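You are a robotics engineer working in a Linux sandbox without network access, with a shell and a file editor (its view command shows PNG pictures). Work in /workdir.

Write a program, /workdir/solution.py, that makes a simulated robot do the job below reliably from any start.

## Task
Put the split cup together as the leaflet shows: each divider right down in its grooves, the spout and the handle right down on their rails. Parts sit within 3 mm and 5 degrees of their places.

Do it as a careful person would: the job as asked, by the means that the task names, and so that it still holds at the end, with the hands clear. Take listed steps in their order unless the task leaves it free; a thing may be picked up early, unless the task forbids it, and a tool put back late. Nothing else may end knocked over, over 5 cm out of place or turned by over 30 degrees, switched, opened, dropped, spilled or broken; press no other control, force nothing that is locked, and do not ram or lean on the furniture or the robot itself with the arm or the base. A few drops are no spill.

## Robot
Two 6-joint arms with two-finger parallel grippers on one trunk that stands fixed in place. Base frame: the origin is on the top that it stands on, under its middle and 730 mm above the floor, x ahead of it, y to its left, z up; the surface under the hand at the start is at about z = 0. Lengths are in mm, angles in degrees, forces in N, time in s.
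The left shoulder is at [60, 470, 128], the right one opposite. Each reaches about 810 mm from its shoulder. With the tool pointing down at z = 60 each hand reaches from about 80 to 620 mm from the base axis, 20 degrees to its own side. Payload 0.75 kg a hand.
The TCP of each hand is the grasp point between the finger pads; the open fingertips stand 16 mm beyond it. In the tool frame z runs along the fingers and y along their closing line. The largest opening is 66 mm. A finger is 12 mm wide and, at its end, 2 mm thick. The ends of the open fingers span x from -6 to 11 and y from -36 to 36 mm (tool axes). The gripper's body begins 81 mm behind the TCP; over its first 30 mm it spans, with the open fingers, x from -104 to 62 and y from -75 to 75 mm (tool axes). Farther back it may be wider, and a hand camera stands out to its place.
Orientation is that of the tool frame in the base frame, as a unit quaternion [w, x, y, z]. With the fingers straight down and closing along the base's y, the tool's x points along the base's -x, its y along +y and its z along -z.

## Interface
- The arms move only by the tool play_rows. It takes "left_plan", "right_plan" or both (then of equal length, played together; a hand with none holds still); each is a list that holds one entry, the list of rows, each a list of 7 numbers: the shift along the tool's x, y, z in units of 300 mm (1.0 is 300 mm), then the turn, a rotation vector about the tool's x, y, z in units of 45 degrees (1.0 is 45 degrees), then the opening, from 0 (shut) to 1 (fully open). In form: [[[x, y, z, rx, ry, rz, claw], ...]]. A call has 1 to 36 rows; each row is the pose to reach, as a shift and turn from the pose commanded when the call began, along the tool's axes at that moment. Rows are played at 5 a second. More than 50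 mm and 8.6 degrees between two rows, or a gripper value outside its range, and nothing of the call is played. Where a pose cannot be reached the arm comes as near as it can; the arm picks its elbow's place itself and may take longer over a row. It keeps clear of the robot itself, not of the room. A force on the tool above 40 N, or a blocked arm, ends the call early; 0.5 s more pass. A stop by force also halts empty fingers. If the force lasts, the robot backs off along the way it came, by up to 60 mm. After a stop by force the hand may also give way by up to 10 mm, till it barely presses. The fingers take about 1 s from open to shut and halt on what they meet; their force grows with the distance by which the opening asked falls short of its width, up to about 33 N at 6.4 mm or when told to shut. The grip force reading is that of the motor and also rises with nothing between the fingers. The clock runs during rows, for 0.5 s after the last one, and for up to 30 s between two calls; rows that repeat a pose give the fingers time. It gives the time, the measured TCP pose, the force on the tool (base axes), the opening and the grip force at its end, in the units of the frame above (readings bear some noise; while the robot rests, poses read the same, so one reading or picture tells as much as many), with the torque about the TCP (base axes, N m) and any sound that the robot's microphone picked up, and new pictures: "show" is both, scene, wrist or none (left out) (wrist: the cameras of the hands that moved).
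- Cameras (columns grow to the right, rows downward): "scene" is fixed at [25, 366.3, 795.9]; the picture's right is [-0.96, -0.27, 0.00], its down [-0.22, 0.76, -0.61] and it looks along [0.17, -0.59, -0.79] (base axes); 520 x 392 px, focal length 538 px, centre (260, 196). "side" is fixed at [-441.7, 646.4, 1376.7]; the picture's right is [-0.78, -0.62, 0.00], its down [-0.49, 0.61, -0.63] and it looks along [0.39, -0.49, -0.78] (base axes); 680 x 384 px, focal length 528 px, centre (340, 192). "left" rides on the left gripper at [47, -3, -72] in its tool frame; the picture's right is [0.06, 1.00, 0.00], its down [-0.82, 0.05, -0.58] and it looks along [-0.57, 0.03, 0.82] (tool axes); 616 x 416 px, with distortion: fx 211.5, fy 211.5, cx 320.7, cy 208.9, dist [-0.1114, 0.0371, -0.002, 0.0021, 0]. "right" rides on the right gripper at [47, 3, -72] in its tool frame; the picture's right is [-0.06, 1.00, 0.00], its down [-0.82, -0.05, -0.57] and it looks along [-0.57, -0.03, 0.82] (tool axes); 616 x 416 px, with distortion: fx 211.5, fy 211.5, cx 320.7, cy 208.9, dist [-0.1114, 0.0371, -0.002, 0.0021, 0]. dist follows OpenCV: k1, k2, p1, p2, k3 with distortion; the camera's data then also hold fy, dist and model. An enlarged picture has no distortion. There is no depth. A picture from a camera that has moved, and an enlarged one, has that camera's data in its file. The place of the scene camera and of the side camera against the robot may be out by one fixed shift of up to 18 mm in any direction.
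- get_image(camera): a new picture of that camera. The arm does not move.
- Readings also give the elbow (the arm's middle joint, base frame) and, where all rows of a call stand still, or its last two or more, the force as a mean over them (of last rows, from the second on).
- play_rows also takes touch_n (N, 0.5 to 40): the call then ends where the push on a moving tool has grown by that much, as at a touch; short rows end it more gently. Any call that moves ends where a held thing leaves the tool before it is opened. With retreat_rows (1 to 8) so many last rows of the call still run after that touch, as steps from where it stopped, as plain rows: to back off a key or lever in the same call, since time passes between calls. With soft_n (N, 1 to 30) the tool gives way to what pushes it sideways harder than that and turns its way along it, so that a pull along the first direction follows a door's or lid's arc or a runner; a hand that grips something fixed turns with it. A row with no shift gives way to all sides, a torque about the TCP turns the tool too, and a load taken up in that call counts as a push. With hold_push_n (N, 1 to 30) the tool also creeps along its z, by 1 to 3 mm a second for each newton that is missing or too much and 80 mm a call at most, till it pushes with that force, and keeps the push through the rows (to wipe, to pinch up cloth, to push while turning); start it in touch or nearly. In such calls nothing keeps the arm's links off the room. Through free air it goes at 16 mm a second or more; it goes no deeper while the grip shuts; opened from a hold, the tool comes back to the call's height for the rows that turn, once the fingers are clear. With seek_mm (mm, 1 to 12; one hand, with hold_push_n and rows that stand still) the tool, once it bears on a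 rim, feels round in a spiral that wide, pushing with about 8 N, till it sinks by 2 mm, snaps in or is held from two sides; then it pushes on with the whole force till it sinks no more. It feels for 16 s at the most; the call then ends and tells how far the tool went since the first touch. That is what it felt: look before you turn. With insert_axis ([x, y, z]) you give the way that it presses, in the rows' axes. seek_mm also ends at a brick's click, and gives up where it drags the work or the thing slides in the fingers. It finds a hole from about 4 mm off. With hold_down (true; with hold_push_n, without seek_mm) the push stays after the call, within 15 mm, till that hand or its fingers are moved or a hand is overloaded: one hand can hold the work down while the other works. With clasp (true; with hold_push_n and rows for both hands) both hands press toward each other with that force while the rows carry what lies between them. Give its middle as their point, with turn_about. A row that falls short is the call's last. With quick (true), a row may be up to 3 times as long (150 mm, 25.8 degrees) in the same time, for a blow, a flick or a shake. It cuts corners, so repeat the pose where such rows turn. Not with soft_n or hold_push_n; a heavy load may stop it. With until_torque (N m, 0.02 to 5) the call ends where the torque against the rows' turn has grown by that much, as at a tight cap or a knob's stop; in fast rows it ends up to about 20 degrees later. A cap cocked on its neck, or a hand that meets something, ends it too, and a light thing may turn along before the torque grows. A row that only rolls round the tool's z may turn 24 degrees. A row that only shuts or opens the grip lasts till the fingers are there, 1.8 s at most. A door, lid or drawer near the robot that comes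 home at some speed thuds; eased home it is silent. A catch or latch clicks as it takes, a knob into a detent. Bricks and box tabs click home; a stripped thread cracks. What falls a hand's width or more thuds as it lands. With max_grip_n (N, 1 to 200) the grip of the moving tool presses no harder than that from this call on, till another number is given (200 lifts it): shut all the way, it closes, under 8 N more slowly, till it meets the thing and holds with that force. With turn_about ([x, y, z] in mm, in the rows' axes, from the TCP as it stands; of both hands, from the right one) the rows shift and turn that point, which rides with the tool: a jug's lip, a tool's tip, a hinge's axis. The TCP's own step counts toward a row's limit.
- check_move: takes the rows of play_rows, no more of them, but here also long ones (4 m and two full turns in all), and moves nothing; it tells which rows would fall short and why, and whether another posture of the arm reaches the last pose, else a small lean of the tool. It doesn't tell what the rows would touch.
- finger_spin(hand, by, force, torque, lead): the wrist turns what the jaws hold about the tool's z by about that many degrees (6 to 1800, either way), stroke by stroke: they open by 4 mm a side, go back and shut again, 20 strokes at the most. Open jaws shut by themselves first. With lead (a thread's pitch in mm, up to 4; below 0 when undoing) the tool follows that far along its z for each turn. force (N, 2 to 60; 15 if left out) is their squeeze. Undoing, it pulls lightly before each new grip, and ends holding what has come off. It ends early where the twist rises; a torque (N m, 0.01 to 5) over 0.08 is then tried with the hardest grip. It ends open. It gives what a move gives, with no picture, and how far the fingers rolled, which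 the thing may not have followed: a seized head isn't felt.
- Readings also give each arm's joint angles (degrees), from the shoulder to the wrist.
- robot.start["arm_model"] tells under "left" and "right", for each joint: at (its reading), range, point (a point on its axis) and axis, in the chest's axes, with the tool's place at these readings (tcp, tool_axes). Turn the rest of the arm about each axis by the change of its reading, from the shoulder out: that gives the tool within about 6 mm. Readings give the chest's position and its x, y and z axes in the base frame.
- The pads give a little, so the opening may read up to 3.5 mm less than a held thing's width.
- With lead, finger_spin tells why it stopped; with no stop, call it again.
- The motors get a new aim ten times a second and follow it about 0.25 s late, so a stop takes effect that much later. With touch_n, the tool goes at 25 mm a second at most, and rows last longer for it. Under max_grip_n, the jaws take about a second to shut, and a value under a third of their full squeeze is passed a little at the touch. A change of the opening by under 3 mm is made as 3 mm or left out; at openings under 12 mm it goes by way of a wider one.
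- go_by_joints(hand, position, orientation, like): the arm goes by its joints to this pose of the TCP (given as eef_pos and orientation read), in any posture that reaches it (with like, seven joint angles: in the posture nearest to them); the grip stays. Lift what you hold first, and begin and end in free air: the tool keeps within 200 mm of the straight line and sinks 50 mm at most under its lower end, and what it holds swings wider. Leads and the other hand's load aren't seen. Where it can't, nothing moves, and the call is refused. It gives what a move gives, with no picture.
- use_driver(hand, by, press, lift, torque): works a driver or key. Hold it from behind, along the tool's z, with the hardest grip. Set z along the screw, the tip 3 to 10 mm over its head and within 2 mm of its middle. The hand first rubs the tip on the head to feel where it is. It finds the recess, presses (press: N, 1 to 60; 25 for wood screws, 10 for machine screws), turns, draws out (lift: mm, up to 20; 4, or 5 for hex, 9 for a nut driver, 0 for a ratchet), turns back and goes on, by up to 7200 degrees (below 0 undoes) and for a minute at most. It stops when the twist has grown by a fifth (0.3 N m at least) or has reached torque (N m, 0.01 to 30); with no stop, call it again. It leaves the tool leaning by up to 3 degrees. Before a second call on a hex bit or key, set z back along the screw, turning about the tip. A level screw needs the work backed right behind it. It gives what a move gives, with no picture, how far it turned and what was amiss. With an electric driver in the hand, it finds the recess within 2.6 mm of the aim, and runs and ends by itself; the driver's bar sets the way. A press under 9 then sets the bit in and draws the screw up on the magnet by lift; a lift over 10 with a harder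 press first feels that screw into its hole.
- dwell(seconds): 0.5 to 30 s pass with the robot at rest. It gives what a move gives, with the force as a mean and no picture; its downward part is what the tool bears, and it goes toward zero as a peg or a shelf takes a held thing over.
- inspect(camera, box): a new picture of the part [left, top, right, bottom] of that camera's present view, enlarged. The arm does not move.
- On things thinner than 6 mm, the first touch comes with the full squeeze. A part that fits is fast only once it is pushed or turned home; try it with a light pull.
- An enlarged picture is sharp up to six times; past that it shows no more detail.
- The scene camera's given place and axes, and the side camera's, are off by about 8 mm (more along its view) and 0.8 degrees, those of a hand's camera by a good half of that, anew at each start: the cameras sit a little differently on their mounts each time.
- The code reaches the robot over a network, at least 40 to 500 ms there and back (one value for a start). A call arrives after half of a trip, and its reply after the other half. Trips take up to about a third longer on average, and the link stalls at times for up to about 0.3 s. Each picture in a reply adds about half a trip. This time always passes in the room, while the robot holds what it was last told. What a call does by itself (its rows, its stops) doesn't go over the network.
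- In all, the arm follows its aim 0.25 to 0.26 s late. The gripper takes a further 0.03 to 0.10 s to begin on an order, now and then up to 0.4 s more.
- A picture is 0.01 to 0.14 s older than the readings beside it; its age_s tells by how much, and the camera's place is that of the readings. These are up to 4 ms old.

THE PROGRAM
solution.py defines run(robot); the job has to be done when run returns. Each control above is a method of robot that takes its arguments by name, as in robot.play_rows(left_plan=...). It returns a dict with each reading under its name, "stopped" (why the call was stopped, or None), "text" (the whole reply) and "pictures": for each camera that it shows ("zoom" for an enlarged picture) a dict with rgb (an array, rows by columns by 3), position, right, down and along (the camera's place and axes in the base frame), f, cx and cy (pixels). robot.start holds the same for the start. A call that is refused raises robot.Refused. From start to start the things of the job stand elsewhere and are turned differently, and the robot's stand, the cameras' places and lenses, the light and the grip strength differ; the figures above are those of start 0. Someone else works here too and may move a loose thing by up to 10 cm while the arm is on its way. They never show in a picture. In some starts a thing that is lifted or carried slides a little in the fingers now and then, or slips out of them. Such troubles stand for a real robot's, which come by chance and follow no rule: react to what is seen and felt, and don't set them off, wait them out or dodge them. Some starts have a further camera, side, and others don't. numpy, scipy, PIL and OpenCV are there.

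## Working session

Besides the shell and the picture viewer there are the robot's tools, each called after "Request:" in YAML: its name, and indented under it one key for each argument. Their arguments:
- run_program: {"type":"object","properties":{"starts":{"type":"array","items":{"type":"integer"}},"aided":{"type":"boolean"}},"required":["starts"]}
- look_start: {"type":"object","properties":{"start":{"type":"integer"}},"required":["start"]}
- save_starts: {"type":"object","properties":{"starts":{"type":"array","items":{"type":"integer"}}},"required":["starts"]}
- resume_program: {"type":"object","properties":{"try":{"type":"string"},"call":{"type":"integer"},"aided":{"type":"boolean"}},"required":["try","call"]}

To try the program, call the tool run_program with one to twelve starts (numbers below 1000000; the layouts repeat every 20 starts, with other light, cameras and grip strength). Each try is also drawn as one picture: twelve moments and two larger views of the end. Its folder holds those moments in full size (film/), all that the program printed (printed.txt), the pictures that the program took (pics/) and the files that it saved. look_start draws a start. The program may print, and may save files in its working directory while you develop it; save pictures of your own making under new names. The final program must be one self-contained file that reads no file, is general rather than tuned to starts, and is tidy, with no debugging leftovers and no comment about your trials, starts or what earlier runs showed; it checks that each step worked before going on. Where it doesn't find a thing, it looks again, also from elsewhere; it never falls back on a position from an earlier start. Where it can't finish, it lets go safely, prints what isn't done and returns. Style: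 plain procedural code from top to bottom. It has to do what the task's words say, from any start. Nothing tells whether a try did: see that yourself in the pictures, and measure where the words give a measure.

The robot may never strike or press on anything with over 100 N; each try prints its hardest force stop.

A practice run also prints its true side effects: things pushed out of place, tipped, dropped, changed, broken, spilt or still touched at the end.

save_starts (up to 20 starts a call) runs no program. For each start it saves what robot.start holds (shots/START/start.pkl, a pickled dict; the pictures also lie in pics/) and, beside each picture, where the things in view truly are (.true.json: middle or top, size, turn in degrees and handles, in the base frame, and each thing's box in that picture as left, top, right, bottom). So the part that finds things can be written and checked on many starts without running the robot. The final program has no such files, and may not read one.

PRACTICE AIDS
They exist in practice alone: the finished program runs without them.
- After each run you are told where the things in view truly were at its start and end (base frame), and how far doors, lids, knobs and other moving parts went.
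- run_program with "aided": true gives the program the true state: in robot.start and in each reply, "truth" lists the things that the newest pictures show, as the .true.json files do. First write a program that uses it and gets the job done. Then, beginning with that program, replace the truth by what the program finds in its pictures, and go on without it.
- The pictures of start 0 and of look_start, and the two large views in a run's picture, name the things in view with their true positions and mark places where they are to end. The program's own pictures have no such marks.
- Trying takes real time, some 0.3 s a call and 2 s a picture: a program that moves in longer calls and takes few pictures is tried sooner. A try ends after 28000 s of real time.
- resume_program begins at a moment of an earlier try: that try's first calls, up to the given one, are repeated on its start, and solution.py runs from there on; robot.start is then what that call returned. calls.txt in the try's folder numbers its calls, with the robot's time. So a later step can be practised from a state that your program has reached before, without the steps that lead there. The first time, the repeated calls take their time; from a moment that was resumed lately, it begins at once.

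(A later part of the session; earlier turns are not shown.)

Request:
run_program:
  starts: [100,101,102,103,104,105,106,107,108,109,110,112]

```text
start 100: the program ran to its end; ended at 1015 s after 463 calls; force stops 0; side effects: none; picture: runs/022_start100/film.png
truly, at the start (base frame, mm): narrow divider middle [170.0, -235.0, 58.0], turned -90.0 degrees; medium divider middle [316.0, 110.0, 58.0], turned -90.0 degrees; wide divider middle [170.0, 35.0, 58.0], turned -90.0 degrees; medium divider middle [246.0, -310.0, 58.0], turned -90.0 degrees; narrow divider middle [245.0, 110.0, 58.0], turned -90.0 degrees; cup handle middle [321.0, -168.0, 37.0], turned 57.0 degrees; pouring spout middle [388.0, -9.0, 13.0], turned -164.0 degrees; split cup middle [220.0, -100.0, 51.0], turned -90.0 degrees; cup parts board middle [240.0, -100.0, 18.0], turned -90.0 degrees; split cup leaflet middle [508.0, -66.0, 133.0], turned -90.0 degrees
truly, at the end (base frame, mm): narrow divider middle [194.0, -99.0, 62.0], turned -91.0 degrees; medium divider middle [207.0, -100.0, 62.0], turned -91.0 degrees; wide divider middle [220.0, -99.0, 62.0], turned -91.0 degrees; medium divider middle [233.0, -100.0, 62.0], turned -91.0 degrees; narrow divider middle [246.0, -101.0, 62.0], turned -91.0 degrees; cup handle middle [219.0, -167.0, 55.0], turned -91.0 degrees; pouring spout middle [220.0, -42.0, 81.0], turned 89.0 degrees; purple poured coaster middle [215.0, 445.0, 4.0], turned -86.0 degrees; yellow poured coaster middle [375.0, 435.0, 4.0], turned -97.0 degrees; orange poured coaster middle [225.0, -640.0, 4.0], turned -93.0 degrees; split cup middle [220.0, -99.0, 51.0], turned -91.0 degrees; green poured coaster middle [535.0, 450.0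, 4.0], turned -88.0 degrees; blue poured coaster middle [385.0, -650.0, 4.0], turned -84.0 degrees; cup parts board middle [240.0, -100.0, 18.0], turned -90.0 degrees
The cup is put together.

start 101: the program ran to its end; ended at 945 s after 455 calls; force stops 0; side effects: none; picture: runs/022_start101/film.png
truly, at the start (base frame, mm): narrow divider middle [120.0, -85.0, 58.0], turned -90.0 degrees; medium divider middle [266.0, 260.0, 58.0], turned -90.0 degrees; wide divider middle [120.0, 185.0, 58.0], turned -90.0 degrees; medium divider middle [196.0, -160.0, 58.0], turned -90.0 degrees; narrow divider middle [195.0, 260.0, 58.0], turned -90.0 degrees; cup handle middle [263.0, -45.0, 37.0], turned 171.0 degrees; pouring spout middle [290.0, 157.0, 31.0], turned 7.0 degrees; blue poured coaster middle [335.0, -500.0, 4.0], turned -84.0 degrees; red poured coaster middle [495.0, -485.0, 4.0], turned -95.0 degrees; orange poured coaster middle [175.0, -490.0, 4.0], turned -93.0 degrees; split cup leaflet middle [461.0, 140.0, 133.0], turned -89.0 degrees; yellow poured coaster middle [325.0, 585.0, 4.0], turned -97.0 degrees; purple poured coaster middle [165.0, 595.0, 4.0], turned -86.0 degrees; green poured coaster middle [485.0, 600.0, 4.0], turned -88.0 degrees; split cup middle [170.0, 50.0, 51.0], turned -90.0 degrees; cup parts board middle [190.0, 50.0, 18.0], turned -90.0 degrees
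truly, at the end (base frame, mm): narrow divider middle [196.0, 49.0, 62.0], turned -90.0 degrees; medium divider middle [183.0, 50.0, 62.0], turned -90.0 degrees; wide divider middle [170.0, 49.0, 62.0], turned -90.0 degrees; medium divider middle [157.0, 50.0, 62.0], turned -90.0 degrees; narrow divider middle [144.0, 49.0, 62.0], turned -90.0 degrees; cup handle middle [170.0, -18.0, 55.0], turned -90.0 degrees; pouring spout middle [170.0, 107.0, 81.0], turned 90.0 degrees; blue poured coaster middle [335.0, -500.0, 4.0], turned -84.0 degrees; orange poured coaster middle [175.0, -490.0, 4.0], turned -93.0 degrees; yellow poured coaster middle [325.0, 585.0, 4.0], turned -97.0 degrees; purple poured coaster middle [165.0, 595.0, 4.0], turned -86.0 degrees; red poured coaster middle [495.0, -485.0, 4.0], turned -95.0 degrees; split cup leaflet middle [461.0, 140.0, 133.0], turned -89.0 degrees; green poured coaster middle [485.0, 600.0, 4.0], turned -88.0 degrees; split cup middle [170.0, 50.0, 51.0], turned -90.0 degrees
The cup is put together.

start 102: the program ran to its end; ended at 1002 s after 421 calls; force stops 0; side effects: none; picture: runs/022_start102/film.png
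truly, at the start (base frame, mm): narrow divider middle [220.0, -185.0, 58.0], turned -90.0 degrees; medium divider middle [366.0, 160.0, 58.0], turned -90.0 degrees; wide divider middle [220.0, 85.0, 58.0], turned -90.0 degrees; medium divider middle [296.0, -260.0, 58.0], turned -90.0 degrees; narrow divider middle [295.0, 160.0, 58.0], turned -90.0 degrees; cup handle middle [395.0, -121.0, 37.0], turned -56.0 degrees; pouring spout middle [351.0, 41.0, 31.0], turned -150.0 degrees; split cup middle [270.0, -50.0, 51.0], turned -90.0 degrees; cup parts board middle [290.0, -50.0, 18.0], turned -90.0 degrees; split cup leaflet middle [549.0, -62.0, 133.0], turned -85.0 degrees; purple poured coaster middle [265.0, 495.0, 4.0], turned -86.0 degrees; yellow poured coaster middle [425.0, 485.0, 4.0], turned -97.0 degrees
truly, at the end (base frame, mm): narrow divider middle [295.0, -49.0, 62.0], turned -90.0 degrees; medium divider middle [256.0, -50.0, 62.0], turned -90.0 degrees; wide divider middle [270.0, -50.0, 62.0], turned -90.0 degrees; medium divider middle [282.0, -50.0, 62.0], turned -90.0 degrees; narrow divider middle [243.0, -50.0, 62.0], turned 90.0 degrees; cup handle middle [269.0, -118.0, 55.0], turned -90.0 degrees; pouring spout middle [269.0, 7.0, 81.0], turned 90.0 degrees; purple poured coaster middle [265.0, 495.0, 4.0], turned -86.0 degrees; yellow poured coaster middle [425.0, 485.0, 4.0], turned -97.0 degrees; orange poured coaster middle [275.0, -590.0, 4.0], turned -93.0 degrees; blue poured coaster middle [435.0, -600.0, 4.0], turned -84.0 degrees; split cup middle [269.0, -50.0, 51.0], turned -90.0 degrees; green poured coaster middle [585.0, 500.0, 4.0], turned -88.0 degrees
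The cup is put together.

start 103: the program ran to its end; ended at 1047 s after 437 calls; force stops 0; side effects: none; picture: runs/022_start103/film.png
truly, at the start (base frame, mm): narrow divider middle [170.0, -185.0, 58.0], turned -90.0 degrees; medium divider middle [316.0, 160.0, 58.0], turned -90.0 degrees; wide divider middle [170.0, 85.0, 58.0], turned -90.0 degrees; medium divider middle [246.0, -260.0, 58.0], turned -90.0 degrees; narrow divider middle [245.0, 160.0, 58.0], turned -90.0 degrees; cup handle middle [356.0, -78.0, 37.0], turned -53.0 degrees; pouring spout middle [358.0, 52.0, 31.0], turned -120.0 degrees; split cup middle [220.0, -50.0, 51.0], turned -90.0 degrees; split cup leaflet middle [503.0, -63.0, 133.0], turned -89.0 degrees; cup parts board middle [240.0, -50.0, 18.0], turned -90.0 degrees; yellow poured coaster middle [375.0, 485.0, 4.0], turned -97.0 degrees; purple poured coaster middle [215.0, 495.0, 4.0], turned -86.0 degrees
truly, at the end (base frame, mm): narrow divider middle [246.0, -51.0, 62.0], turned -91.0 degrees; medium divider middle [233.0, -51.0, 62.0], turned -91.0 degrees; wide divider middle [220.0, -51.0, 62.0], turned -91.0 degrees; medium divider middle [207.0, -50.0, 62.0], turned -91.0 degrees; narrow divider middle [194.0, -51.0, 62.0], turned -91.0 degrees; cup handle middle [219.0, -118.0, 55.0], turned -91.0 degrees; pouring spout middle [220.0, 6.0, 81.0], turned 89.0 degrees; purple poured coaster middle [215.0, 495.0, 4.0], turned -86.0 degrees; yellow poured coaster middle [375.0, 485.0, 4.0], turned -97.0 degrees; orange poured coaster middle [225.0, -590.0, 4.0], turned -93.0 degrees; blue poured coaster middle [385.0, -600.0, 4.0], turned -84.0 degrees; green poured coaster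 middle [535.0, 500.0, 4.0], turned -88.0 degrees; split cup middle [220.0, -51.0, 51.0], turned -91.0 degrees; red poured coaster middle [545.0, -585.0, 4.0], turned -95.0 degrees
The cup is put together.

start 104: the program ran to its end; ended at 1000 s after 426 calls; force stops 0; side effects: none; picture: runs/022_start104/film.png
truly, at the start (base frame, mm): narrow divider middle [220.0, -235.0, 58.0], turned -90.0 degrees; medium divider middle [366.0, 110.0, 58.0], turned -90.0 degrees; wide divider middle [220.0, 35.0, 58.0], turned -90.0 degrees; medium divider middle [296.0, -310.0, 58.0], turned -90.0 degrees; narrow divider middle [295.0, 110.0, 58.0], turned -90.0 degrees; cup handle middle [408.0, -192.0, 37.0], turned 175.0 degrees; pouring spout middle [403.0, -21.0, 31.0], turned -147.0 degrees; split cup middle [270.0, -100.0, 51.0], turned -90.0 degrees; cup parts board middle [290.0, -100.0, 18.0], turned -90.0 degrees; split cup leaflet middle [550.0, -42.0, 133.0], turned -92.0 degrees; yellow poured coaster middle [425.0, 435.0, 4.0], turned -97.0 degrees; purple poured coaster middle [265.0, 445.0, 4.0], turned -86.0 degrees
truly, at the end (base frame, mm): narrow divider middle [296.0, -100.0, 62.0], turned 91.0 degrees; medium divider middle [283.0, -99.0, 62.0], turned -89.0 degrees; wide divider middle [270.0, -99.0, 62.0], turned -89.0 degrees; medium divider middle [256.0, -100.0, 62.0], turned -89.0 degrees; narrow divider middle [244.0, -100.0, 62.0], turned -90.0 degrees; cup handle middle [270.0, -167.0, 55.0], turned -90.0 degrees; pouring spout middle [269.0, -42.0, 81.0], turned 90.0 degrees; purple poured coaster middle [265.0, 445.0, 4.0], turned -86.0 degrees; yellow poured coaster middle [425.0, 435.0, 4.0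], turned -97.0 degrees; orange poured coaster middle [275.0, -640.0, 4.0], turned -93.0 degrees; split cup middle [270.0, -99.0, 51.0], turned -90.0 degrees; cup parts board middle [290.0, -100.0, 18.0], turned -90.0 degrees; blue poured coaster middle [435.0, -650.0, 4.0], turned -84.0 degrees; green poured coaster middle [585.0, 450.0, 4.0], turned -88.0 degrees
The cup is put together.

start 105: the program ran to its end; ended at 1075 s after 446 calls; force stops 0; side effects: none; picture: runs/022_start105/film.png
truly, at the start (base frame, mm): narrow divider middle [170.0, -185.0, 58.0], turned -90.0 degrees; medium divider middle [316.0, 160.0, 58.0], turned -90.0 degrees; wide divider middle [170.0, 85.0, 58.0], turned -90.0 degrees; medium divider middle [246.0, -260.0, 58.0], turned -90.0 degrees; narrow divider middle [245.0, 160.0, 58.0], turned -90.0 degrees; cup handle middle [322.0, -123.0, 37.0], turned -144.0 degrees; pouring spout middle [345.0, 3.0, 31.0], turned -166.0 degrees; split cup leaflet middle [498.0, -48.0, 133.0], turned -87.0 degrees; split cup middle [220.0, -50.0, 51.0], turned -90.0 degrees; cup parts board middle [240.0, -50.0, 18.0], turned -90.0 degrees; yellow poured coaster middle [375.0, 485.0, 4.0], turned -97.0 degrees; purple poured coaster middle [215.0, 495.0, 4.0], turned -86.0 degrees
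truly, at the end (base frame, mm): narrow divider middle [245.0, -50.0, 62.0], turned -90.0 degrees; medium divider middle [232.0, -51.0, 62.0], turned -90.0 degrees; wide divider middle [219.0, -51.0, 62.0], turned -90.0 degrees; medium divider middle [207.0, -51.0, 62.0], turned -90.0 degrees; narrow divider middle [193.0, -52.0, 62.0], turned -90.0 degrees; cup handle middle [219.0, -118.0, 55.0], turned -90.0 degrees; pouring spout middle [219.0, 7.0, 81.0], turned 90.0 degrees; purple poured coaster middle [215.0, 495.0, 4.0], turned -86.0 degrees; yellow poured coaster middle [375.0, 485.0, 4.0], turned -97.0 degrees; orange poured coaster middle [225.0, -590.0, 4.0], turned -93.0 degrees; blue poured coaster middle [385.0, -600.0, 4.0], turned -84.0 degrees; green poured coaster middle [535.0, 500.0, 4.0], turned -88.0 degrees; split cup middle [219.0, -51.0, 51.0], turned -90.0 degrees; red poured coaster middle [545.0, -585.0, 4.0], turned -95.0 degrees
The cup is put together.

start 106: the program ran to its end; ended at 1009 s after 465 calls; force stops 0; side effects: none; picture: runs/022_start106/film.png
truly, at the start (base frame, mm): narrow divider middle [170.0, -185.0, 58.0], turned -90.0 degrees; medium divider middle [316.0, 160.0, 58.0], turned -90.0 degrees; wide divider middle [170.0, 85.0, 58.0], turned -90.0 degrees; medium divider middle [246.0, -260.0, 58.0], turned -90.0 degrees; narrow divider middle [245.0, 160.0, 58.0], turned -90.0 degrees; cup handle middle [360.0, -166.0, 37.0], turned -146.0 degrees; pouring spout middle [337.0, -25.0, 31.0], turned -19.0 degrees; split cup leaflet middle [508.0, -119.0, 133.0], turned -92.0 degrees; split cup middle [220.0, -50.0, 51.0], turned -90.0 degrees; cup parts board middle [240.0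, -50.0, 18.0], turned -90.0 degrees; yellow poured coaster middle [375.0, 485.0, 4.0], turned -97.0 degrees; purple poured coaster middle [215.0, 495.0, 4.0], turned -86.0 degrees
truly, at the end (base frame, mm): narrow divider middle [245.0, -51.0, 62.0], turned -90.0 degrees; medium divider middle [232.0, -51.0, 62.0], turned -90.0 degrees; wide divider middle [219.0, -51.0, 62.0], turned -90.0 degrees; medium divider middle [206.0, -50.0, 62.0], turned -91.0 degrees; narrow divider middle [194.0, -51.0, 62.0], turned -90.0 degrees; cup handle middle [219.0, -118.0, 55.0], turned -90.0 degrees; pouring spout middle [219.0, 6.0, 81.0], turned 90.0 degrees; purple poured coaster middle [215.0, 495.0, 4.0], turned -86.0 degrees; yellow poured coaster middle [375.0, 485.0, 4.0], turned -97.0 degrees; orange poured coaster middle [225.0, -590.0, 4.0], turned -93.0 degrees; blue poured coaster middle [385.0, -600.0, 4.0], turned -84.0 degrees; green poured coaster middle [535.0, 500.0, 4.0], turned -88.0 degrees; split cup leaflet middle [508.0, -119.0, 133.0], turned -92.0 degrees; split cup middle [219.0, -51.0, 51.0], turned -90.0 degrees; red poured coaster middle [545.0, -585.0, 4.0], turned -95.0 degrees
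The cup is put together.

start 107: the program ran to its end; ended at 1240 s after 590 calls; force stops 0; side effects: none; picture: runs/022_start107/film.png
truly, at the start (base frame, mm): narrow divider middle [270.0, -135.0, 58.0], turned -90.0 degrees; medium divider middle [416.0, 210.0, 58.0], turned -90.0 degrees; wide divider middle [270.0, 135.0, 58.0], turned -90.0 degrees; medium divider middle [346.0, -210.0, 58.0], turned -90.0 degrees; narrow divider middle [345.0, 210.0, 58.0], turned -90.0 degrees; cup handle middle [437.0, -151.0, 37.0], turned 87.0 degrees; pouring spout middle [438.0, 106.0, 31.0], turned -45.0 degrees; split cup middle [320.0, 0.0, 51.0], turned -90.0 degrees; cup parts board middle [340.0, 0.0, 18.0], turned -90.0 degrees; split cup leaflet middle [598.0, 1.0, 133.0], turned -95.0 degrees; purple poured coaster middle [315.0, 545.0, 4.0], turned -86.0 degrees
truly, at the end (base frame, mm): narrow divider middle [346.0, 0.0, 62.0], turned 91.0 degrees; medium divider middle [307.0, 0.0, 62.0], turned -89.0 degrees; wide divider middle [320.0, 0.0, 62.0], turned -89.0 degrees; medium divider middle [333.0, 1.0, 62.0], turned 91.0 degrees; narrow divider middle [294.0, 0.0, 62.0], turned -89.0 degrees; cup handle middle [321.0, -67.0, 55.0], turned -89.0 degrees; pouring spout middle [320.0, 58.0, 81.0], turned 90.0 degrees; purple poured coaster middle [315.0, 545.0, 4.0], turned -86.0 degrees; orange poured coaster middle [325.0, -540.0, 4.0], turned -93.0 degrees; yellow poured coaster middle [475.0, 535.0, 4.0], turned -97.0 degrees; blue poured coaster middle [485.0, -550.0, 4.0], turned -84.0 degrees
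The cup is put together.

start 108: the program ran to its end; ended at 983 s after 441 calls; force stops 0; side effects: none; picture: runs/022_start108/film.png
truly, at the start (base frame, mm): narrow divider middle [220.0, -235.0, 58.0], turned -90.0 degrees; medium divider middle [366.0, 110.0, 58.0], turned -90.0 degrees; wide divider middle [220.0, 35.0, 58.0], turned -90.0 degrees; medium divider middle [296.0, -310.0, 58.0], turned -90.0 degrees; narrow divider middle [295.0, 110.0, 58.0], turned -90.0 degrees; cup handle middle [452.0, -165.0, 10.0], turned 88.0 degrees; pouring spout middle [408.0, 9.0, 31.0], turned -2.0 degrees; split cup middle [270.0, -100.0, 51.0], turned -90.0 degrees; split cup leaflet middle [574.0, -29.0, 133.0], turned -88.0 degrees; cup parts board middle [290.0, -100.0, 18.0], turned -90.0 degrees; yellow poured coaster middle [425.0, 435.0, 4.0], turned -97.0 degrees; purple poured coaster middle [265.0, 445.0, 4.0], turned -86.0 degrees
truly, at the end (base frame, mm): narrow divider middle [296.0, -100.0, 62.0], turned -90.0 degrees; medium divider middle [256.0, -100.0, 62.0], turned -90.0 degrees; wide divider middle [269.0, -100.0, 62.0], turned -90.0 degrees; medium divider middle [282.0, -100.0, 62.0], turned -90.0 degrees; narrow divider middle [243.0, -100.0, 62.0], turned -90.0 degrees; cup handle middle [269.0, -167.0, 55.0], turned -90.0 degrees; pouring spout middle [269.0, -43.0, 81.0], turned 90.0 degrees; purple poured coaster middle [265.0, 445.0, 4.0], turned -86.0 degrees; yellow poured coaster middle [425.0, 435.0, 4.0], turned -97.0 degrees; orange poured coaster middle [275.0, -640.0, 4.0], turned -93.0 degrees; split cup middle [269.0, -100.0, 51.0], turned -90.0 degrees; blue poured coaster middle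 [435.0, -650.0, 4.0], turned -84.0 degrees; cup parts board middle [290.0, -100.0, 18.0], turned -90.0 degrees; green poured coaster middle [585.0, 450.0, 4.0], turned -88.0 degrees
The cup is put together.

start 109: the program ran to its end; ended at 1234 s after 565 calls; force stops 0; side effects: none; picture: runs/022_start109/film.png
truly, at the start (base frame, mm): narrow divider middle [220.0, -235.0, 58.0], turned -90.0 degrees; medium divider middle [366.0, 110.0, 58.0], turned -90.0 degrees; wide divider middle [220.0, 35.0, 58.0], turned -90.0 degrees; medium divider middle [296.0, -310.0, 58.0], turned -90.0 degrees; narrow divider middle [295.0, 110.0, 58.0], turned -90.0 degrees; cup handle middle [444.0, -173.0, 10.0], turned 97.0 degrees; pouring spout middle [399.0, -64.0, 31.0], turned -175.0 degrees; split cup middle [270.0, -100.0, 51.0], turned -90.0 degrees; cup parts board middle [290.0, -100.0, 18.0], turned -90.0 degrees; split cup leaflet middle [567.0, -85.0, 133.0], turned -87.0 degrees
truly, at the end (base frame, mm): narrow divider middle [295.0, -100.0, 62.0], turned -90.0 degrees; medium divider middle [282.0, -101.0, 62.0], turned -90.0 degrees; wide divider middle [269.0, -100.0, 62.0], turned -90.0 degrees; medium divider middle [256.0, -101.0, 62.0], turned -90.0 degrees; narrow divider middle [243.0, -101.0, 62.0], turned -90.0 degrees; cup handle middle [269.0, -169.0, 55.0], turned -90.0 degrees; pouring spout middle [269.0, -43.0, 81.0], turned 90.0 degrees; purple poured coaster middle [265.0, 445.0, 4.0], turned -86.0 degrees; yellow poured coaster middle [425.0, 435.0, 4.0], turned -97.0 degrees; orange poured coaster middle [275.0, -640.0, 4.0], turned -93.0 degrees; split cup middle [269.0, -101.0, 51.0], turned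 -90.0 degrees; cup parts board middle [290.0, -100.0, 18.0], turned -90.0 degrees; blue poured coaster middle [435.0, -650.0, 4.0], turned -84.0 degrees; green poured coaster middle [585.0, 450.0, 4.0], turned -88.0 degrees
The cup is put together.

start 110: the program ran to its end; ended at 1073 s after 470 calls; force stops 0; side effects: none; picture: runs/022_start110/film.png
truly, at the start (base frame, mm): narrow divider middle [270.0, -235.0, 58.0], turned -90.0 degrees; medium divider middle [416.0, 110.0, 58.0], turned -90.0 degrees; wide divider middle [270.0, 35.0, 58.0], turned -90.0 degrees; medium divider middle [346.0, -310.0, 58.0], turned -90.0 degrees; narrow divider middle [345.0, 110.0, 58.0], turned -90.0 degrees; cup handle middle [433.0, -204.0, 37.0], turned -61.0 degrees; pouring spout middle [489.0, -21.0, 11.0], turned 67.0 degrees; split cup middle [320.0, -100.0, 51.0], turned -90.0 degrees; cup parts board middle [340.0, -100.0, 18.0], turned -90.0 degrees; split cup leaflet middle [609.0, -158.0, 133.0], turned -88.0 degrees
truly, at the end (base frame, mm): narrow divider middle [294.0, -100.0, 62.0], turned -90.0 degrees; medium divider middle [333.0, -99.0, 62.0], turned -90.0 degrees; wide divider middle [321.0, -100.0, 62.0], turned -90.0 degrees; medium divider middle [307.0, -100.0, 62.0], turned 90.0 degrees; narrow divider middle [346.0, -99.0, 62.0], turned -89.0 degrees; cup handle middle [320.0, -167.0, 55.0], turned -90.0 degrees; pouring spout middle [320.0, -42.0, 81.0], turned 90.0 degrees; purple poured coaster middle [315.0, 445.0, 4.0], turned -86.0 degrees; yellow poured coaster middle [475.0, 435.0, 4.0], turned -97.0 degrees; orange poured coaster middle [325.0, -640.0, 4.0], turned -93.0 degrees; split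 cup middle [320.0, -100.0, 51.0], turned -90.0 degrees; cup parts board middle [340.0, -100.0, 18.0], turned -90.0 degrees; blue poured coaster middle [485.0, -650.0, 4.0], turned -84.0 degrees
The cup is put together.

start 112: the program ran to its end; ended at 1088 s after 487 calls; force stops 0; side effects: none; picture: runs/022_start112/film.png
truly, at the start (base frame, mm): narrow divider middle [170.0, -185.0, 58.0], turned -90.0 degrees; medium divider middle [316.0, 160.0, 58.0], turned -90.0 degrees; wide divider middle [170.0, 85.0, 58.0], turned -90.0 degrees; medium divider middle [246.0, -260.0, 58.0], turned -90.0 degrees; narrow divider middle [245.0, 160.0, 58.0], turned -90.0 degrees; cup handle middle [297.0, -165.0, 37.0], turned 96.0 degrees; pouring spout middle [389.0, -5.0, 8.0], turned -2.0 degrees; split cup leaflet middle [515.0, -172.0, 133.0], turned -87.0 degrees; split cup middle [220.0, -50.0, 51.0], turned -90.0 degrees; cup parts board middle [240.0, -50.0, 18.0], turned -90.0 degrees; yellow poured coaster middle [375.0, 485.0, 4.0], turned -97.0 degrees
truly, at the end (base frame, mm): narrow divider middle [245.0, -49.0, 62.0], turned -90.0 degrees; medium divider middle [232.0, -50.0, 62.0], turned -90.0 degrees; wide divider middle [219.0, -50.0, 62.0], turned -90.0 degrees; medium divider middle [206.0, -49.0, 62.0], turned -90.0 degrees; narrow divider middle [193.0, -50.0, 62.0], turned -90.0 degrees; cup handle middle [219.0, -117.0, 55.0], turned -90.0 degrees; pouring spout middle [219.0, 8.0, 81.0], turned 90.0 degrees; purple poured coaster middle [215.0, 495.0, 4.0], turned -86.0 degrees; yellow poured coaster middle [375.0, 485.0, 4.0], turned -97.0 degrees; orange poured coaster middle [225.0, -590.0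, 4.0], turned -93.0 degrees; blue poured coaster middle [385.0, -600.0, 4.0], turned -84.0 degrees; split cup leaflet middle [515.0, -172.0, 133.0], turned -87.0 degrees; green poured coaster middle [535.0, 500.0, 4.0], turned -88.0 degrees; red poured coaster middle [545.0, -585.0, 4.0], turned -95.0 degrees; split cup middle [219.0, -49.0, 51.0], turned -90.0 degrees
The cup is put together.
```

```bash
cd /workdir
ls runs/022_start107; head -5 runs/022_start107/calls.txt | cut -c1-200; for d in runs/022_*; do echo "$d $(grep -i -c 'stop\|thud\|left the' $d/calls.txt)"; done | tr '\n' ' '
```

```text
calls.txt
film
film.png
pics
printed.txt
solution.py
1 3.0 s play_rows
2 7.3 s play_rows
3 7.4 s inspect
4 7.6 s inspect
5 13.3 s play_rows
runs/022_start100 0 runs/022_start101 0 runs/022_start102 0 runs/022_start103 0 runs/022_start104 0 runs/022_start105 0 runs/022_start106 0 runs/022_start107 0 runs/022_start108 0 runs/022_start109 0 runs/022_start110 0 runs/022_start112 0 
```

View /workdir/runs/022_start107/film.png

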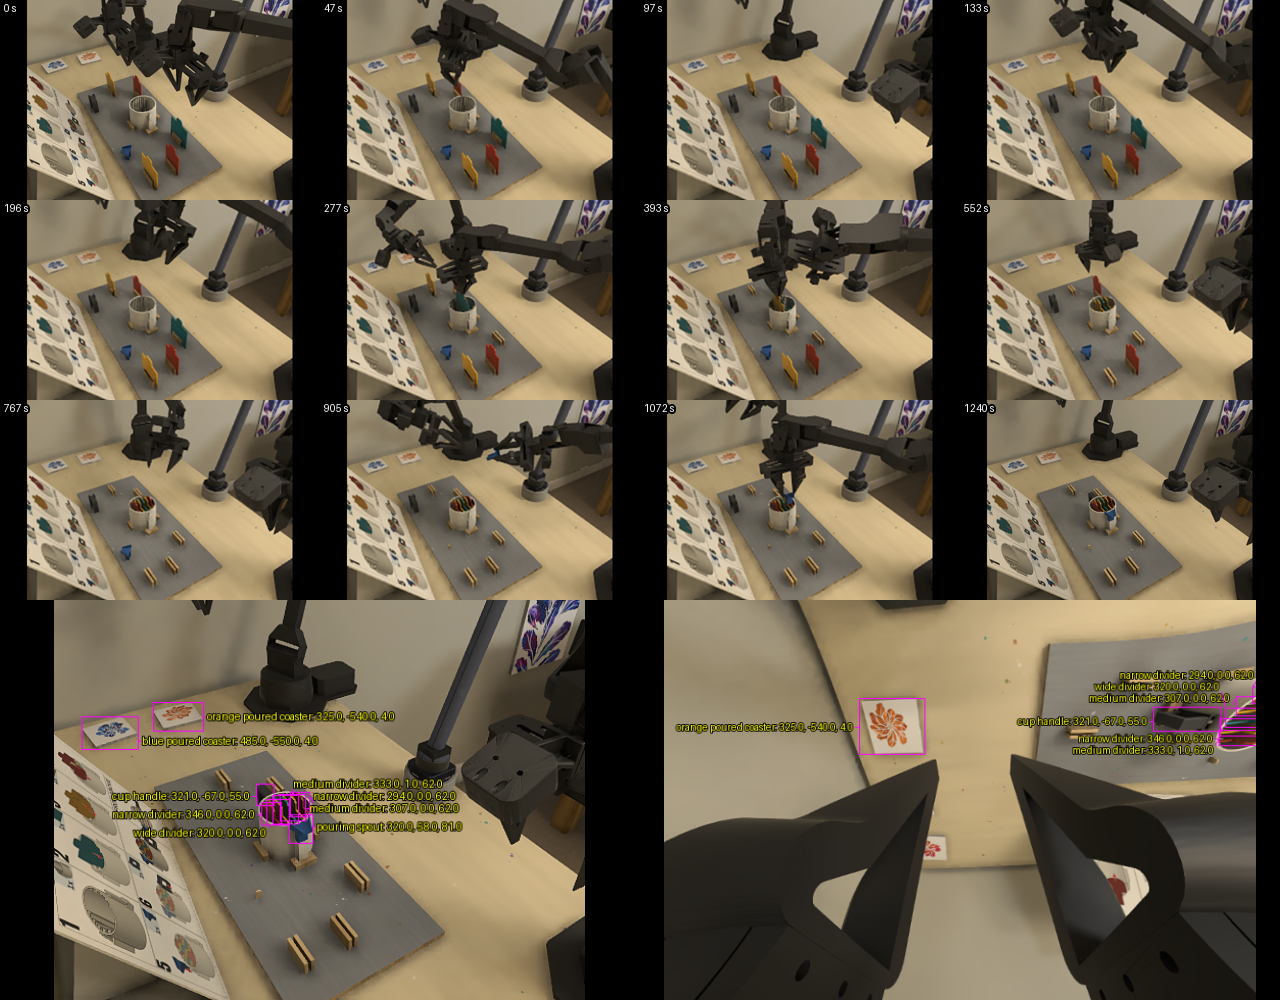

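```bash
cd /workdir && ls runs/022_start107/pics | head -4; cat runs/022_start107/pics/$(ls runs/022_start107/pics | grep json | head -1) | head -c 500; echo; cat > dev/searches.py <<'E'
import glob,json,sys,re,os
for r in sorted(glob.glob('runs/'+sys.argv[1]+'*')):
    T={int(l.split()[0]):float(l.split()[1]) for l in open(r+'/calls.txt') if l[0].isdigit()}
    w=[];n=0
    for f in glob.glob(r+'/pics/*_zoom.json'):
        j=json.load(open(f)); n+=1
        fx=j.get('f') or j.get('fx')
        if fx<215: w.append(int(os.path.basename(f).split('_')[0]))
    print(r[5:],'pics',n,'wide views at s:',[round(T.get(k,-1)) for k in sorted(w)][::2],'end',round(max(T.values())))
E
python dev/searches.py 022
```

```text
000_left.json
000_left.png
000_right.json
000_right.png
{"position": [256.4, 181.4, 318.2], "right": [-0.0581, 0.9981, 0.0167], "down": [0.826, 0.0387, 0.5624], "along": [0.5607, 0.0465, -0.8267], "f": 211.5, "cx": 320.7, "cy": 208.9, "fy": 211.5, "dist": [-0.1114, 0.0371, -0.002, 0.0021, 0], "model": "radial", "age_s": 0.034}
022_start100 pics 97 wide views at s: [126] end 1015
022_start101 pics 96 wide views at s: [130, 850] end 945
022_start102 pics 87 wide views at s: [136] end 1002
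022_start103 pics 91 wide views at s: [140] end 1047
022_start104 pics 83 wide views at s: [152] end 1000
022_start105 pics 87 wide views at s: [160] end 1074
022_start106 pics 91 wide views at s: [130] end 1010
022_start107 pics 113 wide views at s: [123, 225] end 1240
022_start108 pics 89 wide views at s: [121] end 983
022_start109 pics 98 wide views at s: [128] end 1234
022_start110 pics 106 wide views at s: [140, 282] end 1073
022_start112 pics 95 wide views at s: [122] end 1088
```

```bash
cd /workdir && cat > dev/around.py <<'E'
import glob,json,sys,os
from PIL import Image,ImageDraw
rows=[]
for a in sys.argv[1:]:
    r,t,before,after=a.split(':'); r='runs/'+r
    T={int(l.split()[0]):float(l.split()[1]) for l in open(r+'/calls.txt') if l[0].isdigit()}
    P=sorted((T[int(os.path.basename(f).split('_')[0])],f) for f in glob.glob(r+'/pics/*_zoom.png'))
    k=min(range(len(P)),key=lambda i:abs(P[i][0]-float(t)))
    rows.append(P[max(0,k-int(before)):k+int(after)+1])
n=max(map(len,rows)); c=min(n,5); w,h=300,203
R=[r[i:i+c] for r in rows for i in range(0,len(r),c)]
W=Image.new('RGB',(w*c,h*len(R)))
for y,r in enumerate(R):
    for x,(t,f) in enumerate(r):
        im=Image.open(f).resize((w,h)); ImageDraw.Draw(im).text((3,3),f'{f.split("/")[1][9:]} {t:.0f}s',fill=(255,0,255)); W.paste(im,(w*x,h*y))
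W.save('v/around.png')
E
python dev/around.py 022_start101:850:5:4 022_start107:225:5:4 022_start110:282:5:4
```

```text
Traceback (most recent call last):
  File "/workdir/dev/around.py", line 7, in <module>
    P=sorted((T[int(os.path.basename(f).split('_')[0])],f) for f in glob.glob(r+'/pics/*_zoom.png'))
  File "/workdir/dev/around.py", line 7, in <genexpr>
    P=sorted((T[int(os.path.basename(f).split('_')[0])],f) for f in glob.glob(r+'/pics/*_zoom.png'))
              ~^^^^^^^^^^^^^^^^^^^^^^^^^^^^^^^^^^^^^^^^
KeyError: 465
```

View /workdir/v/around.png

```text
The path /workdir/v/around.png does not exist. Please provide a valid path.
```

```bash
cd /workdir && cat > dev/picsof.py <<'E'
import glob,json,os
def picsof(r):
    T=[float(l.split()[1]) for l in open(r+'/calls.txt') if 'inspect' in l and l[0].isdigit()]
    F=sorted(glob.glob(r+'/pics/*_zoom.png'),key=lambda f:int(os.path.basename(f).split('_')[0]))
    assert len(T)==len(F),(r,len(T),len(F))
    return list(zip(T,F))
E
cat > dev/searches.py <<'E'
import sys; exec(open('dev/picsof.py').read())
for r in sorted(glob.glob('runs/'+sys.argv[1]+'*')):
    P=picsof(r); print(r[5:],'pics',len(P),'wide views at s:',[round(t) for t,f in P if json.load(open(f[:-3]+'json'))['f']<215][::2],'last',round(P[-1][0]))
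E
python - <<'E'
s=open('dev/around.py').read().split('\n')
s=[l for l in s if not l.strip().startswith('T={')]
s=['    P=picsof(r)' if l.strip().startswith('P=sorted') else l for l in s]
open('dev/around.py','w').write("exec(open('dev/picsof.py').read())\n"+'\n'.join(s))
E
python dev/searches.py 022
```

```text
022_start100 pics 97 wide views at s: [107] last 1008
022_start101 pics 96 wide views at s: [106, 744] last 938
022_start102 pics 87 wide views at s: [115] last 995
022_start103 pics 91 wide views at s: [113] last 1040
022_start104 pics 83 wide views at s: [115] last 993
022_start105 pics 87 wide views at s: [123] last 1068
022_start106 pics 91 wide views at s: [108] last 1003
022_start107 pics 113 wide views at s: [106, 187] last 1234
022_start108 pics 89 wide views at s: [108] last 977
022_start109 pics 98 wide views at s: [110] last 1227
022_start110 pics 106 wide views at s: [112, 234] last 1066
022_start112 pics 95 wide views at s: [107] last 1082
```

```bash
cd /workdir && python dev/around.py 022_start101:744:5:4 022_start107:187:5:4 022_start110:234:5:4
```

```text
(no output)
```

View /workdir/v/around.png

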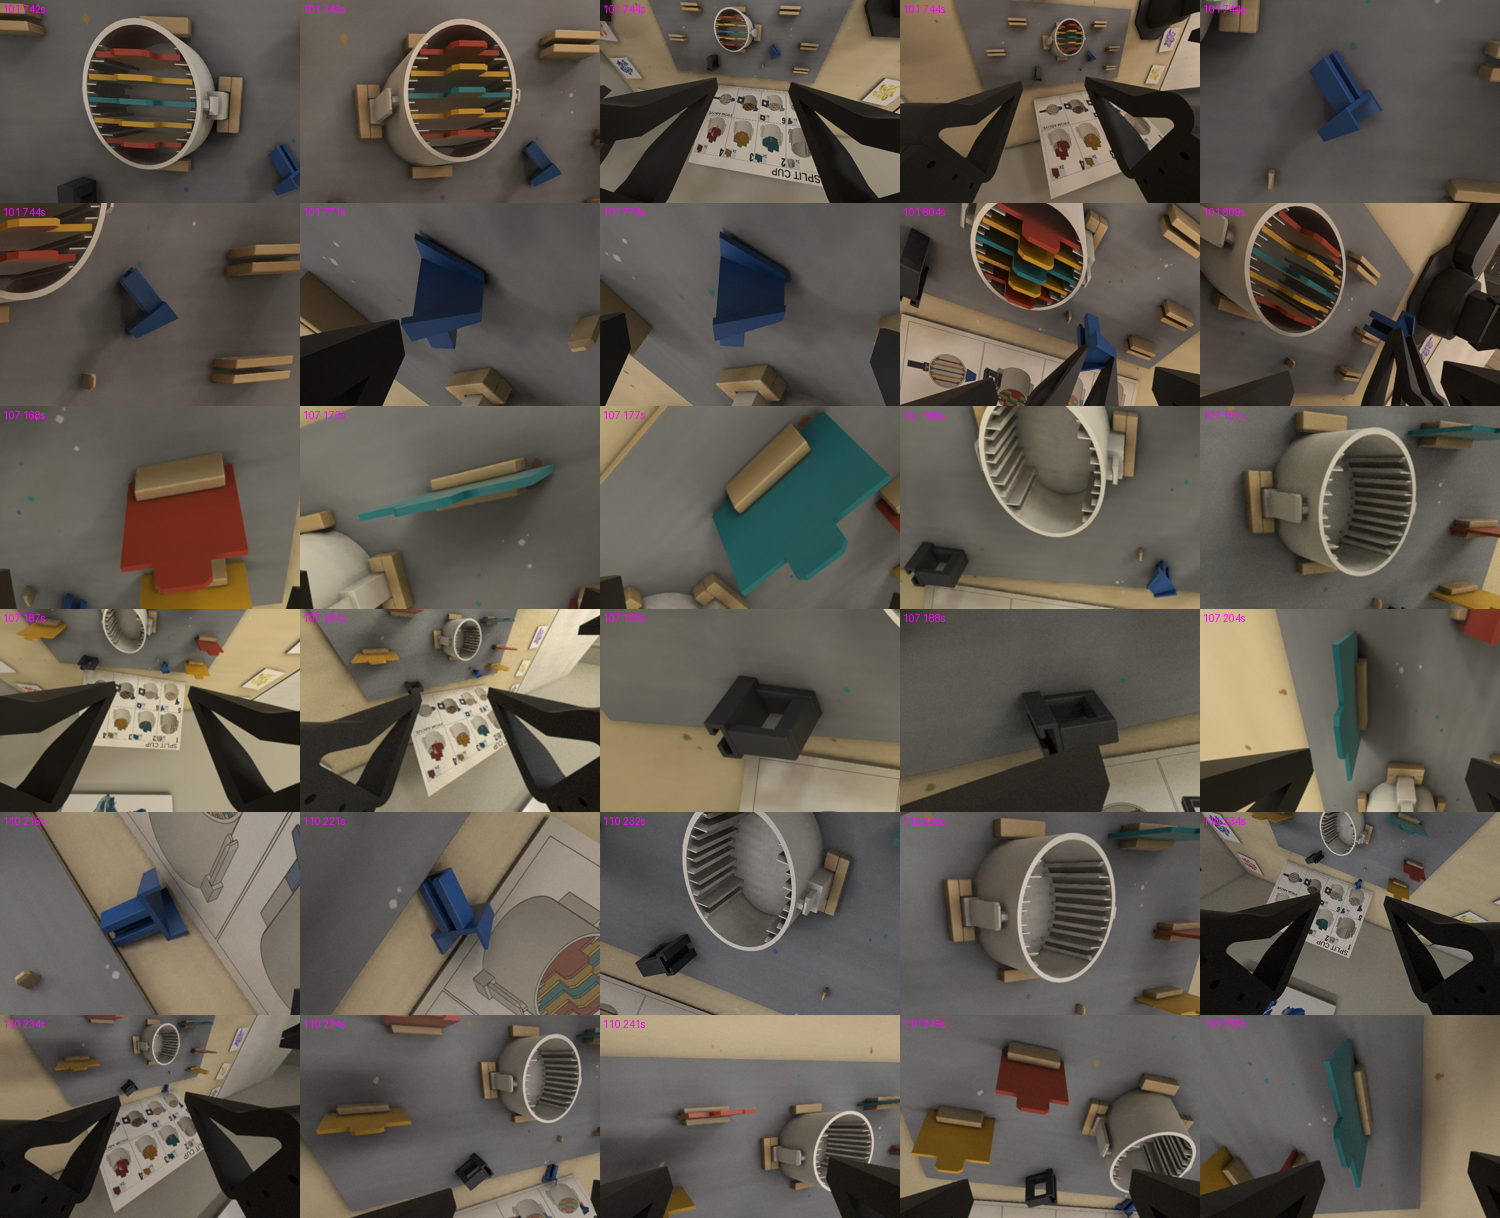

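```bash
cd /workdir && python dev/around.py 022_start101:744:12:-3; awk '$2>640 && $2<745' runs/022_start101/calls.txt | cut -c1-60 | awk '{printf "%s%s ", $2, ($4=="inspect"?"i":"")}'
```

```text
640.9 646.1 646.2i 648.2 648.3i 649.8 652.0 653.0 653.9 654.0i 655.5 656.5 657.5 658.4 659.4 660.4 661.4 662.5 663.5 664.5 665.4 666.4 668.0 669.4 671.2 673.0 674.7 676.5 678.3 679.5 680.3 683.1 689.2 691.8 691.9i 699.3 699.3i 708.7 716.6 718.0 720.4 722.9 723.0i 724.8 725.8 725.9i 729.0 737.0 738.4 742.5 742.5i 743.1i 743.6i 743.7i 743.8i 744.0i 
```

View /workdir/v/around.png

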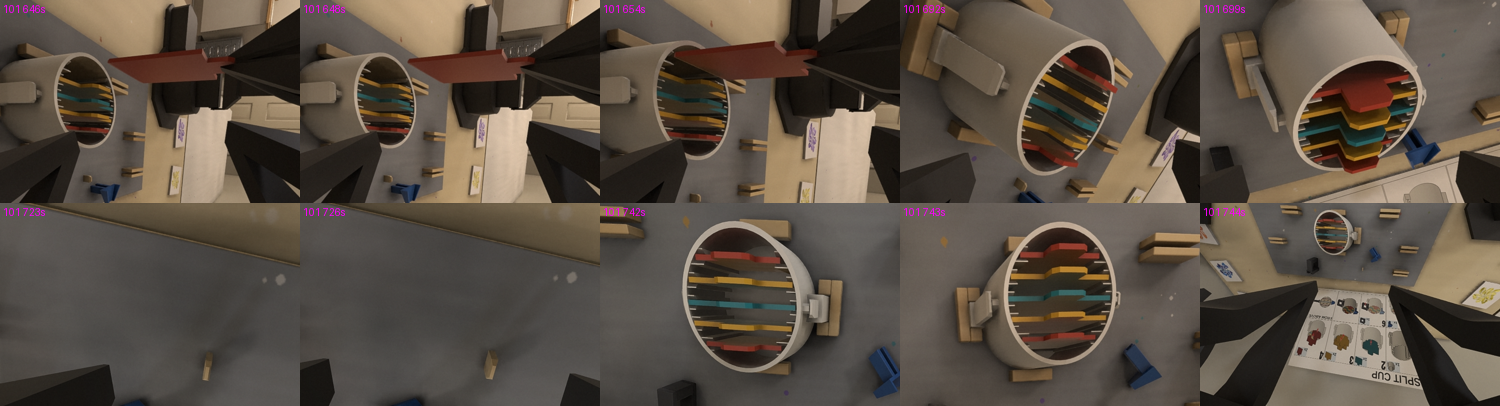

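```bash
cd /workdir
cmp solution.py final_v1.py && echo same
```

```text
same
```

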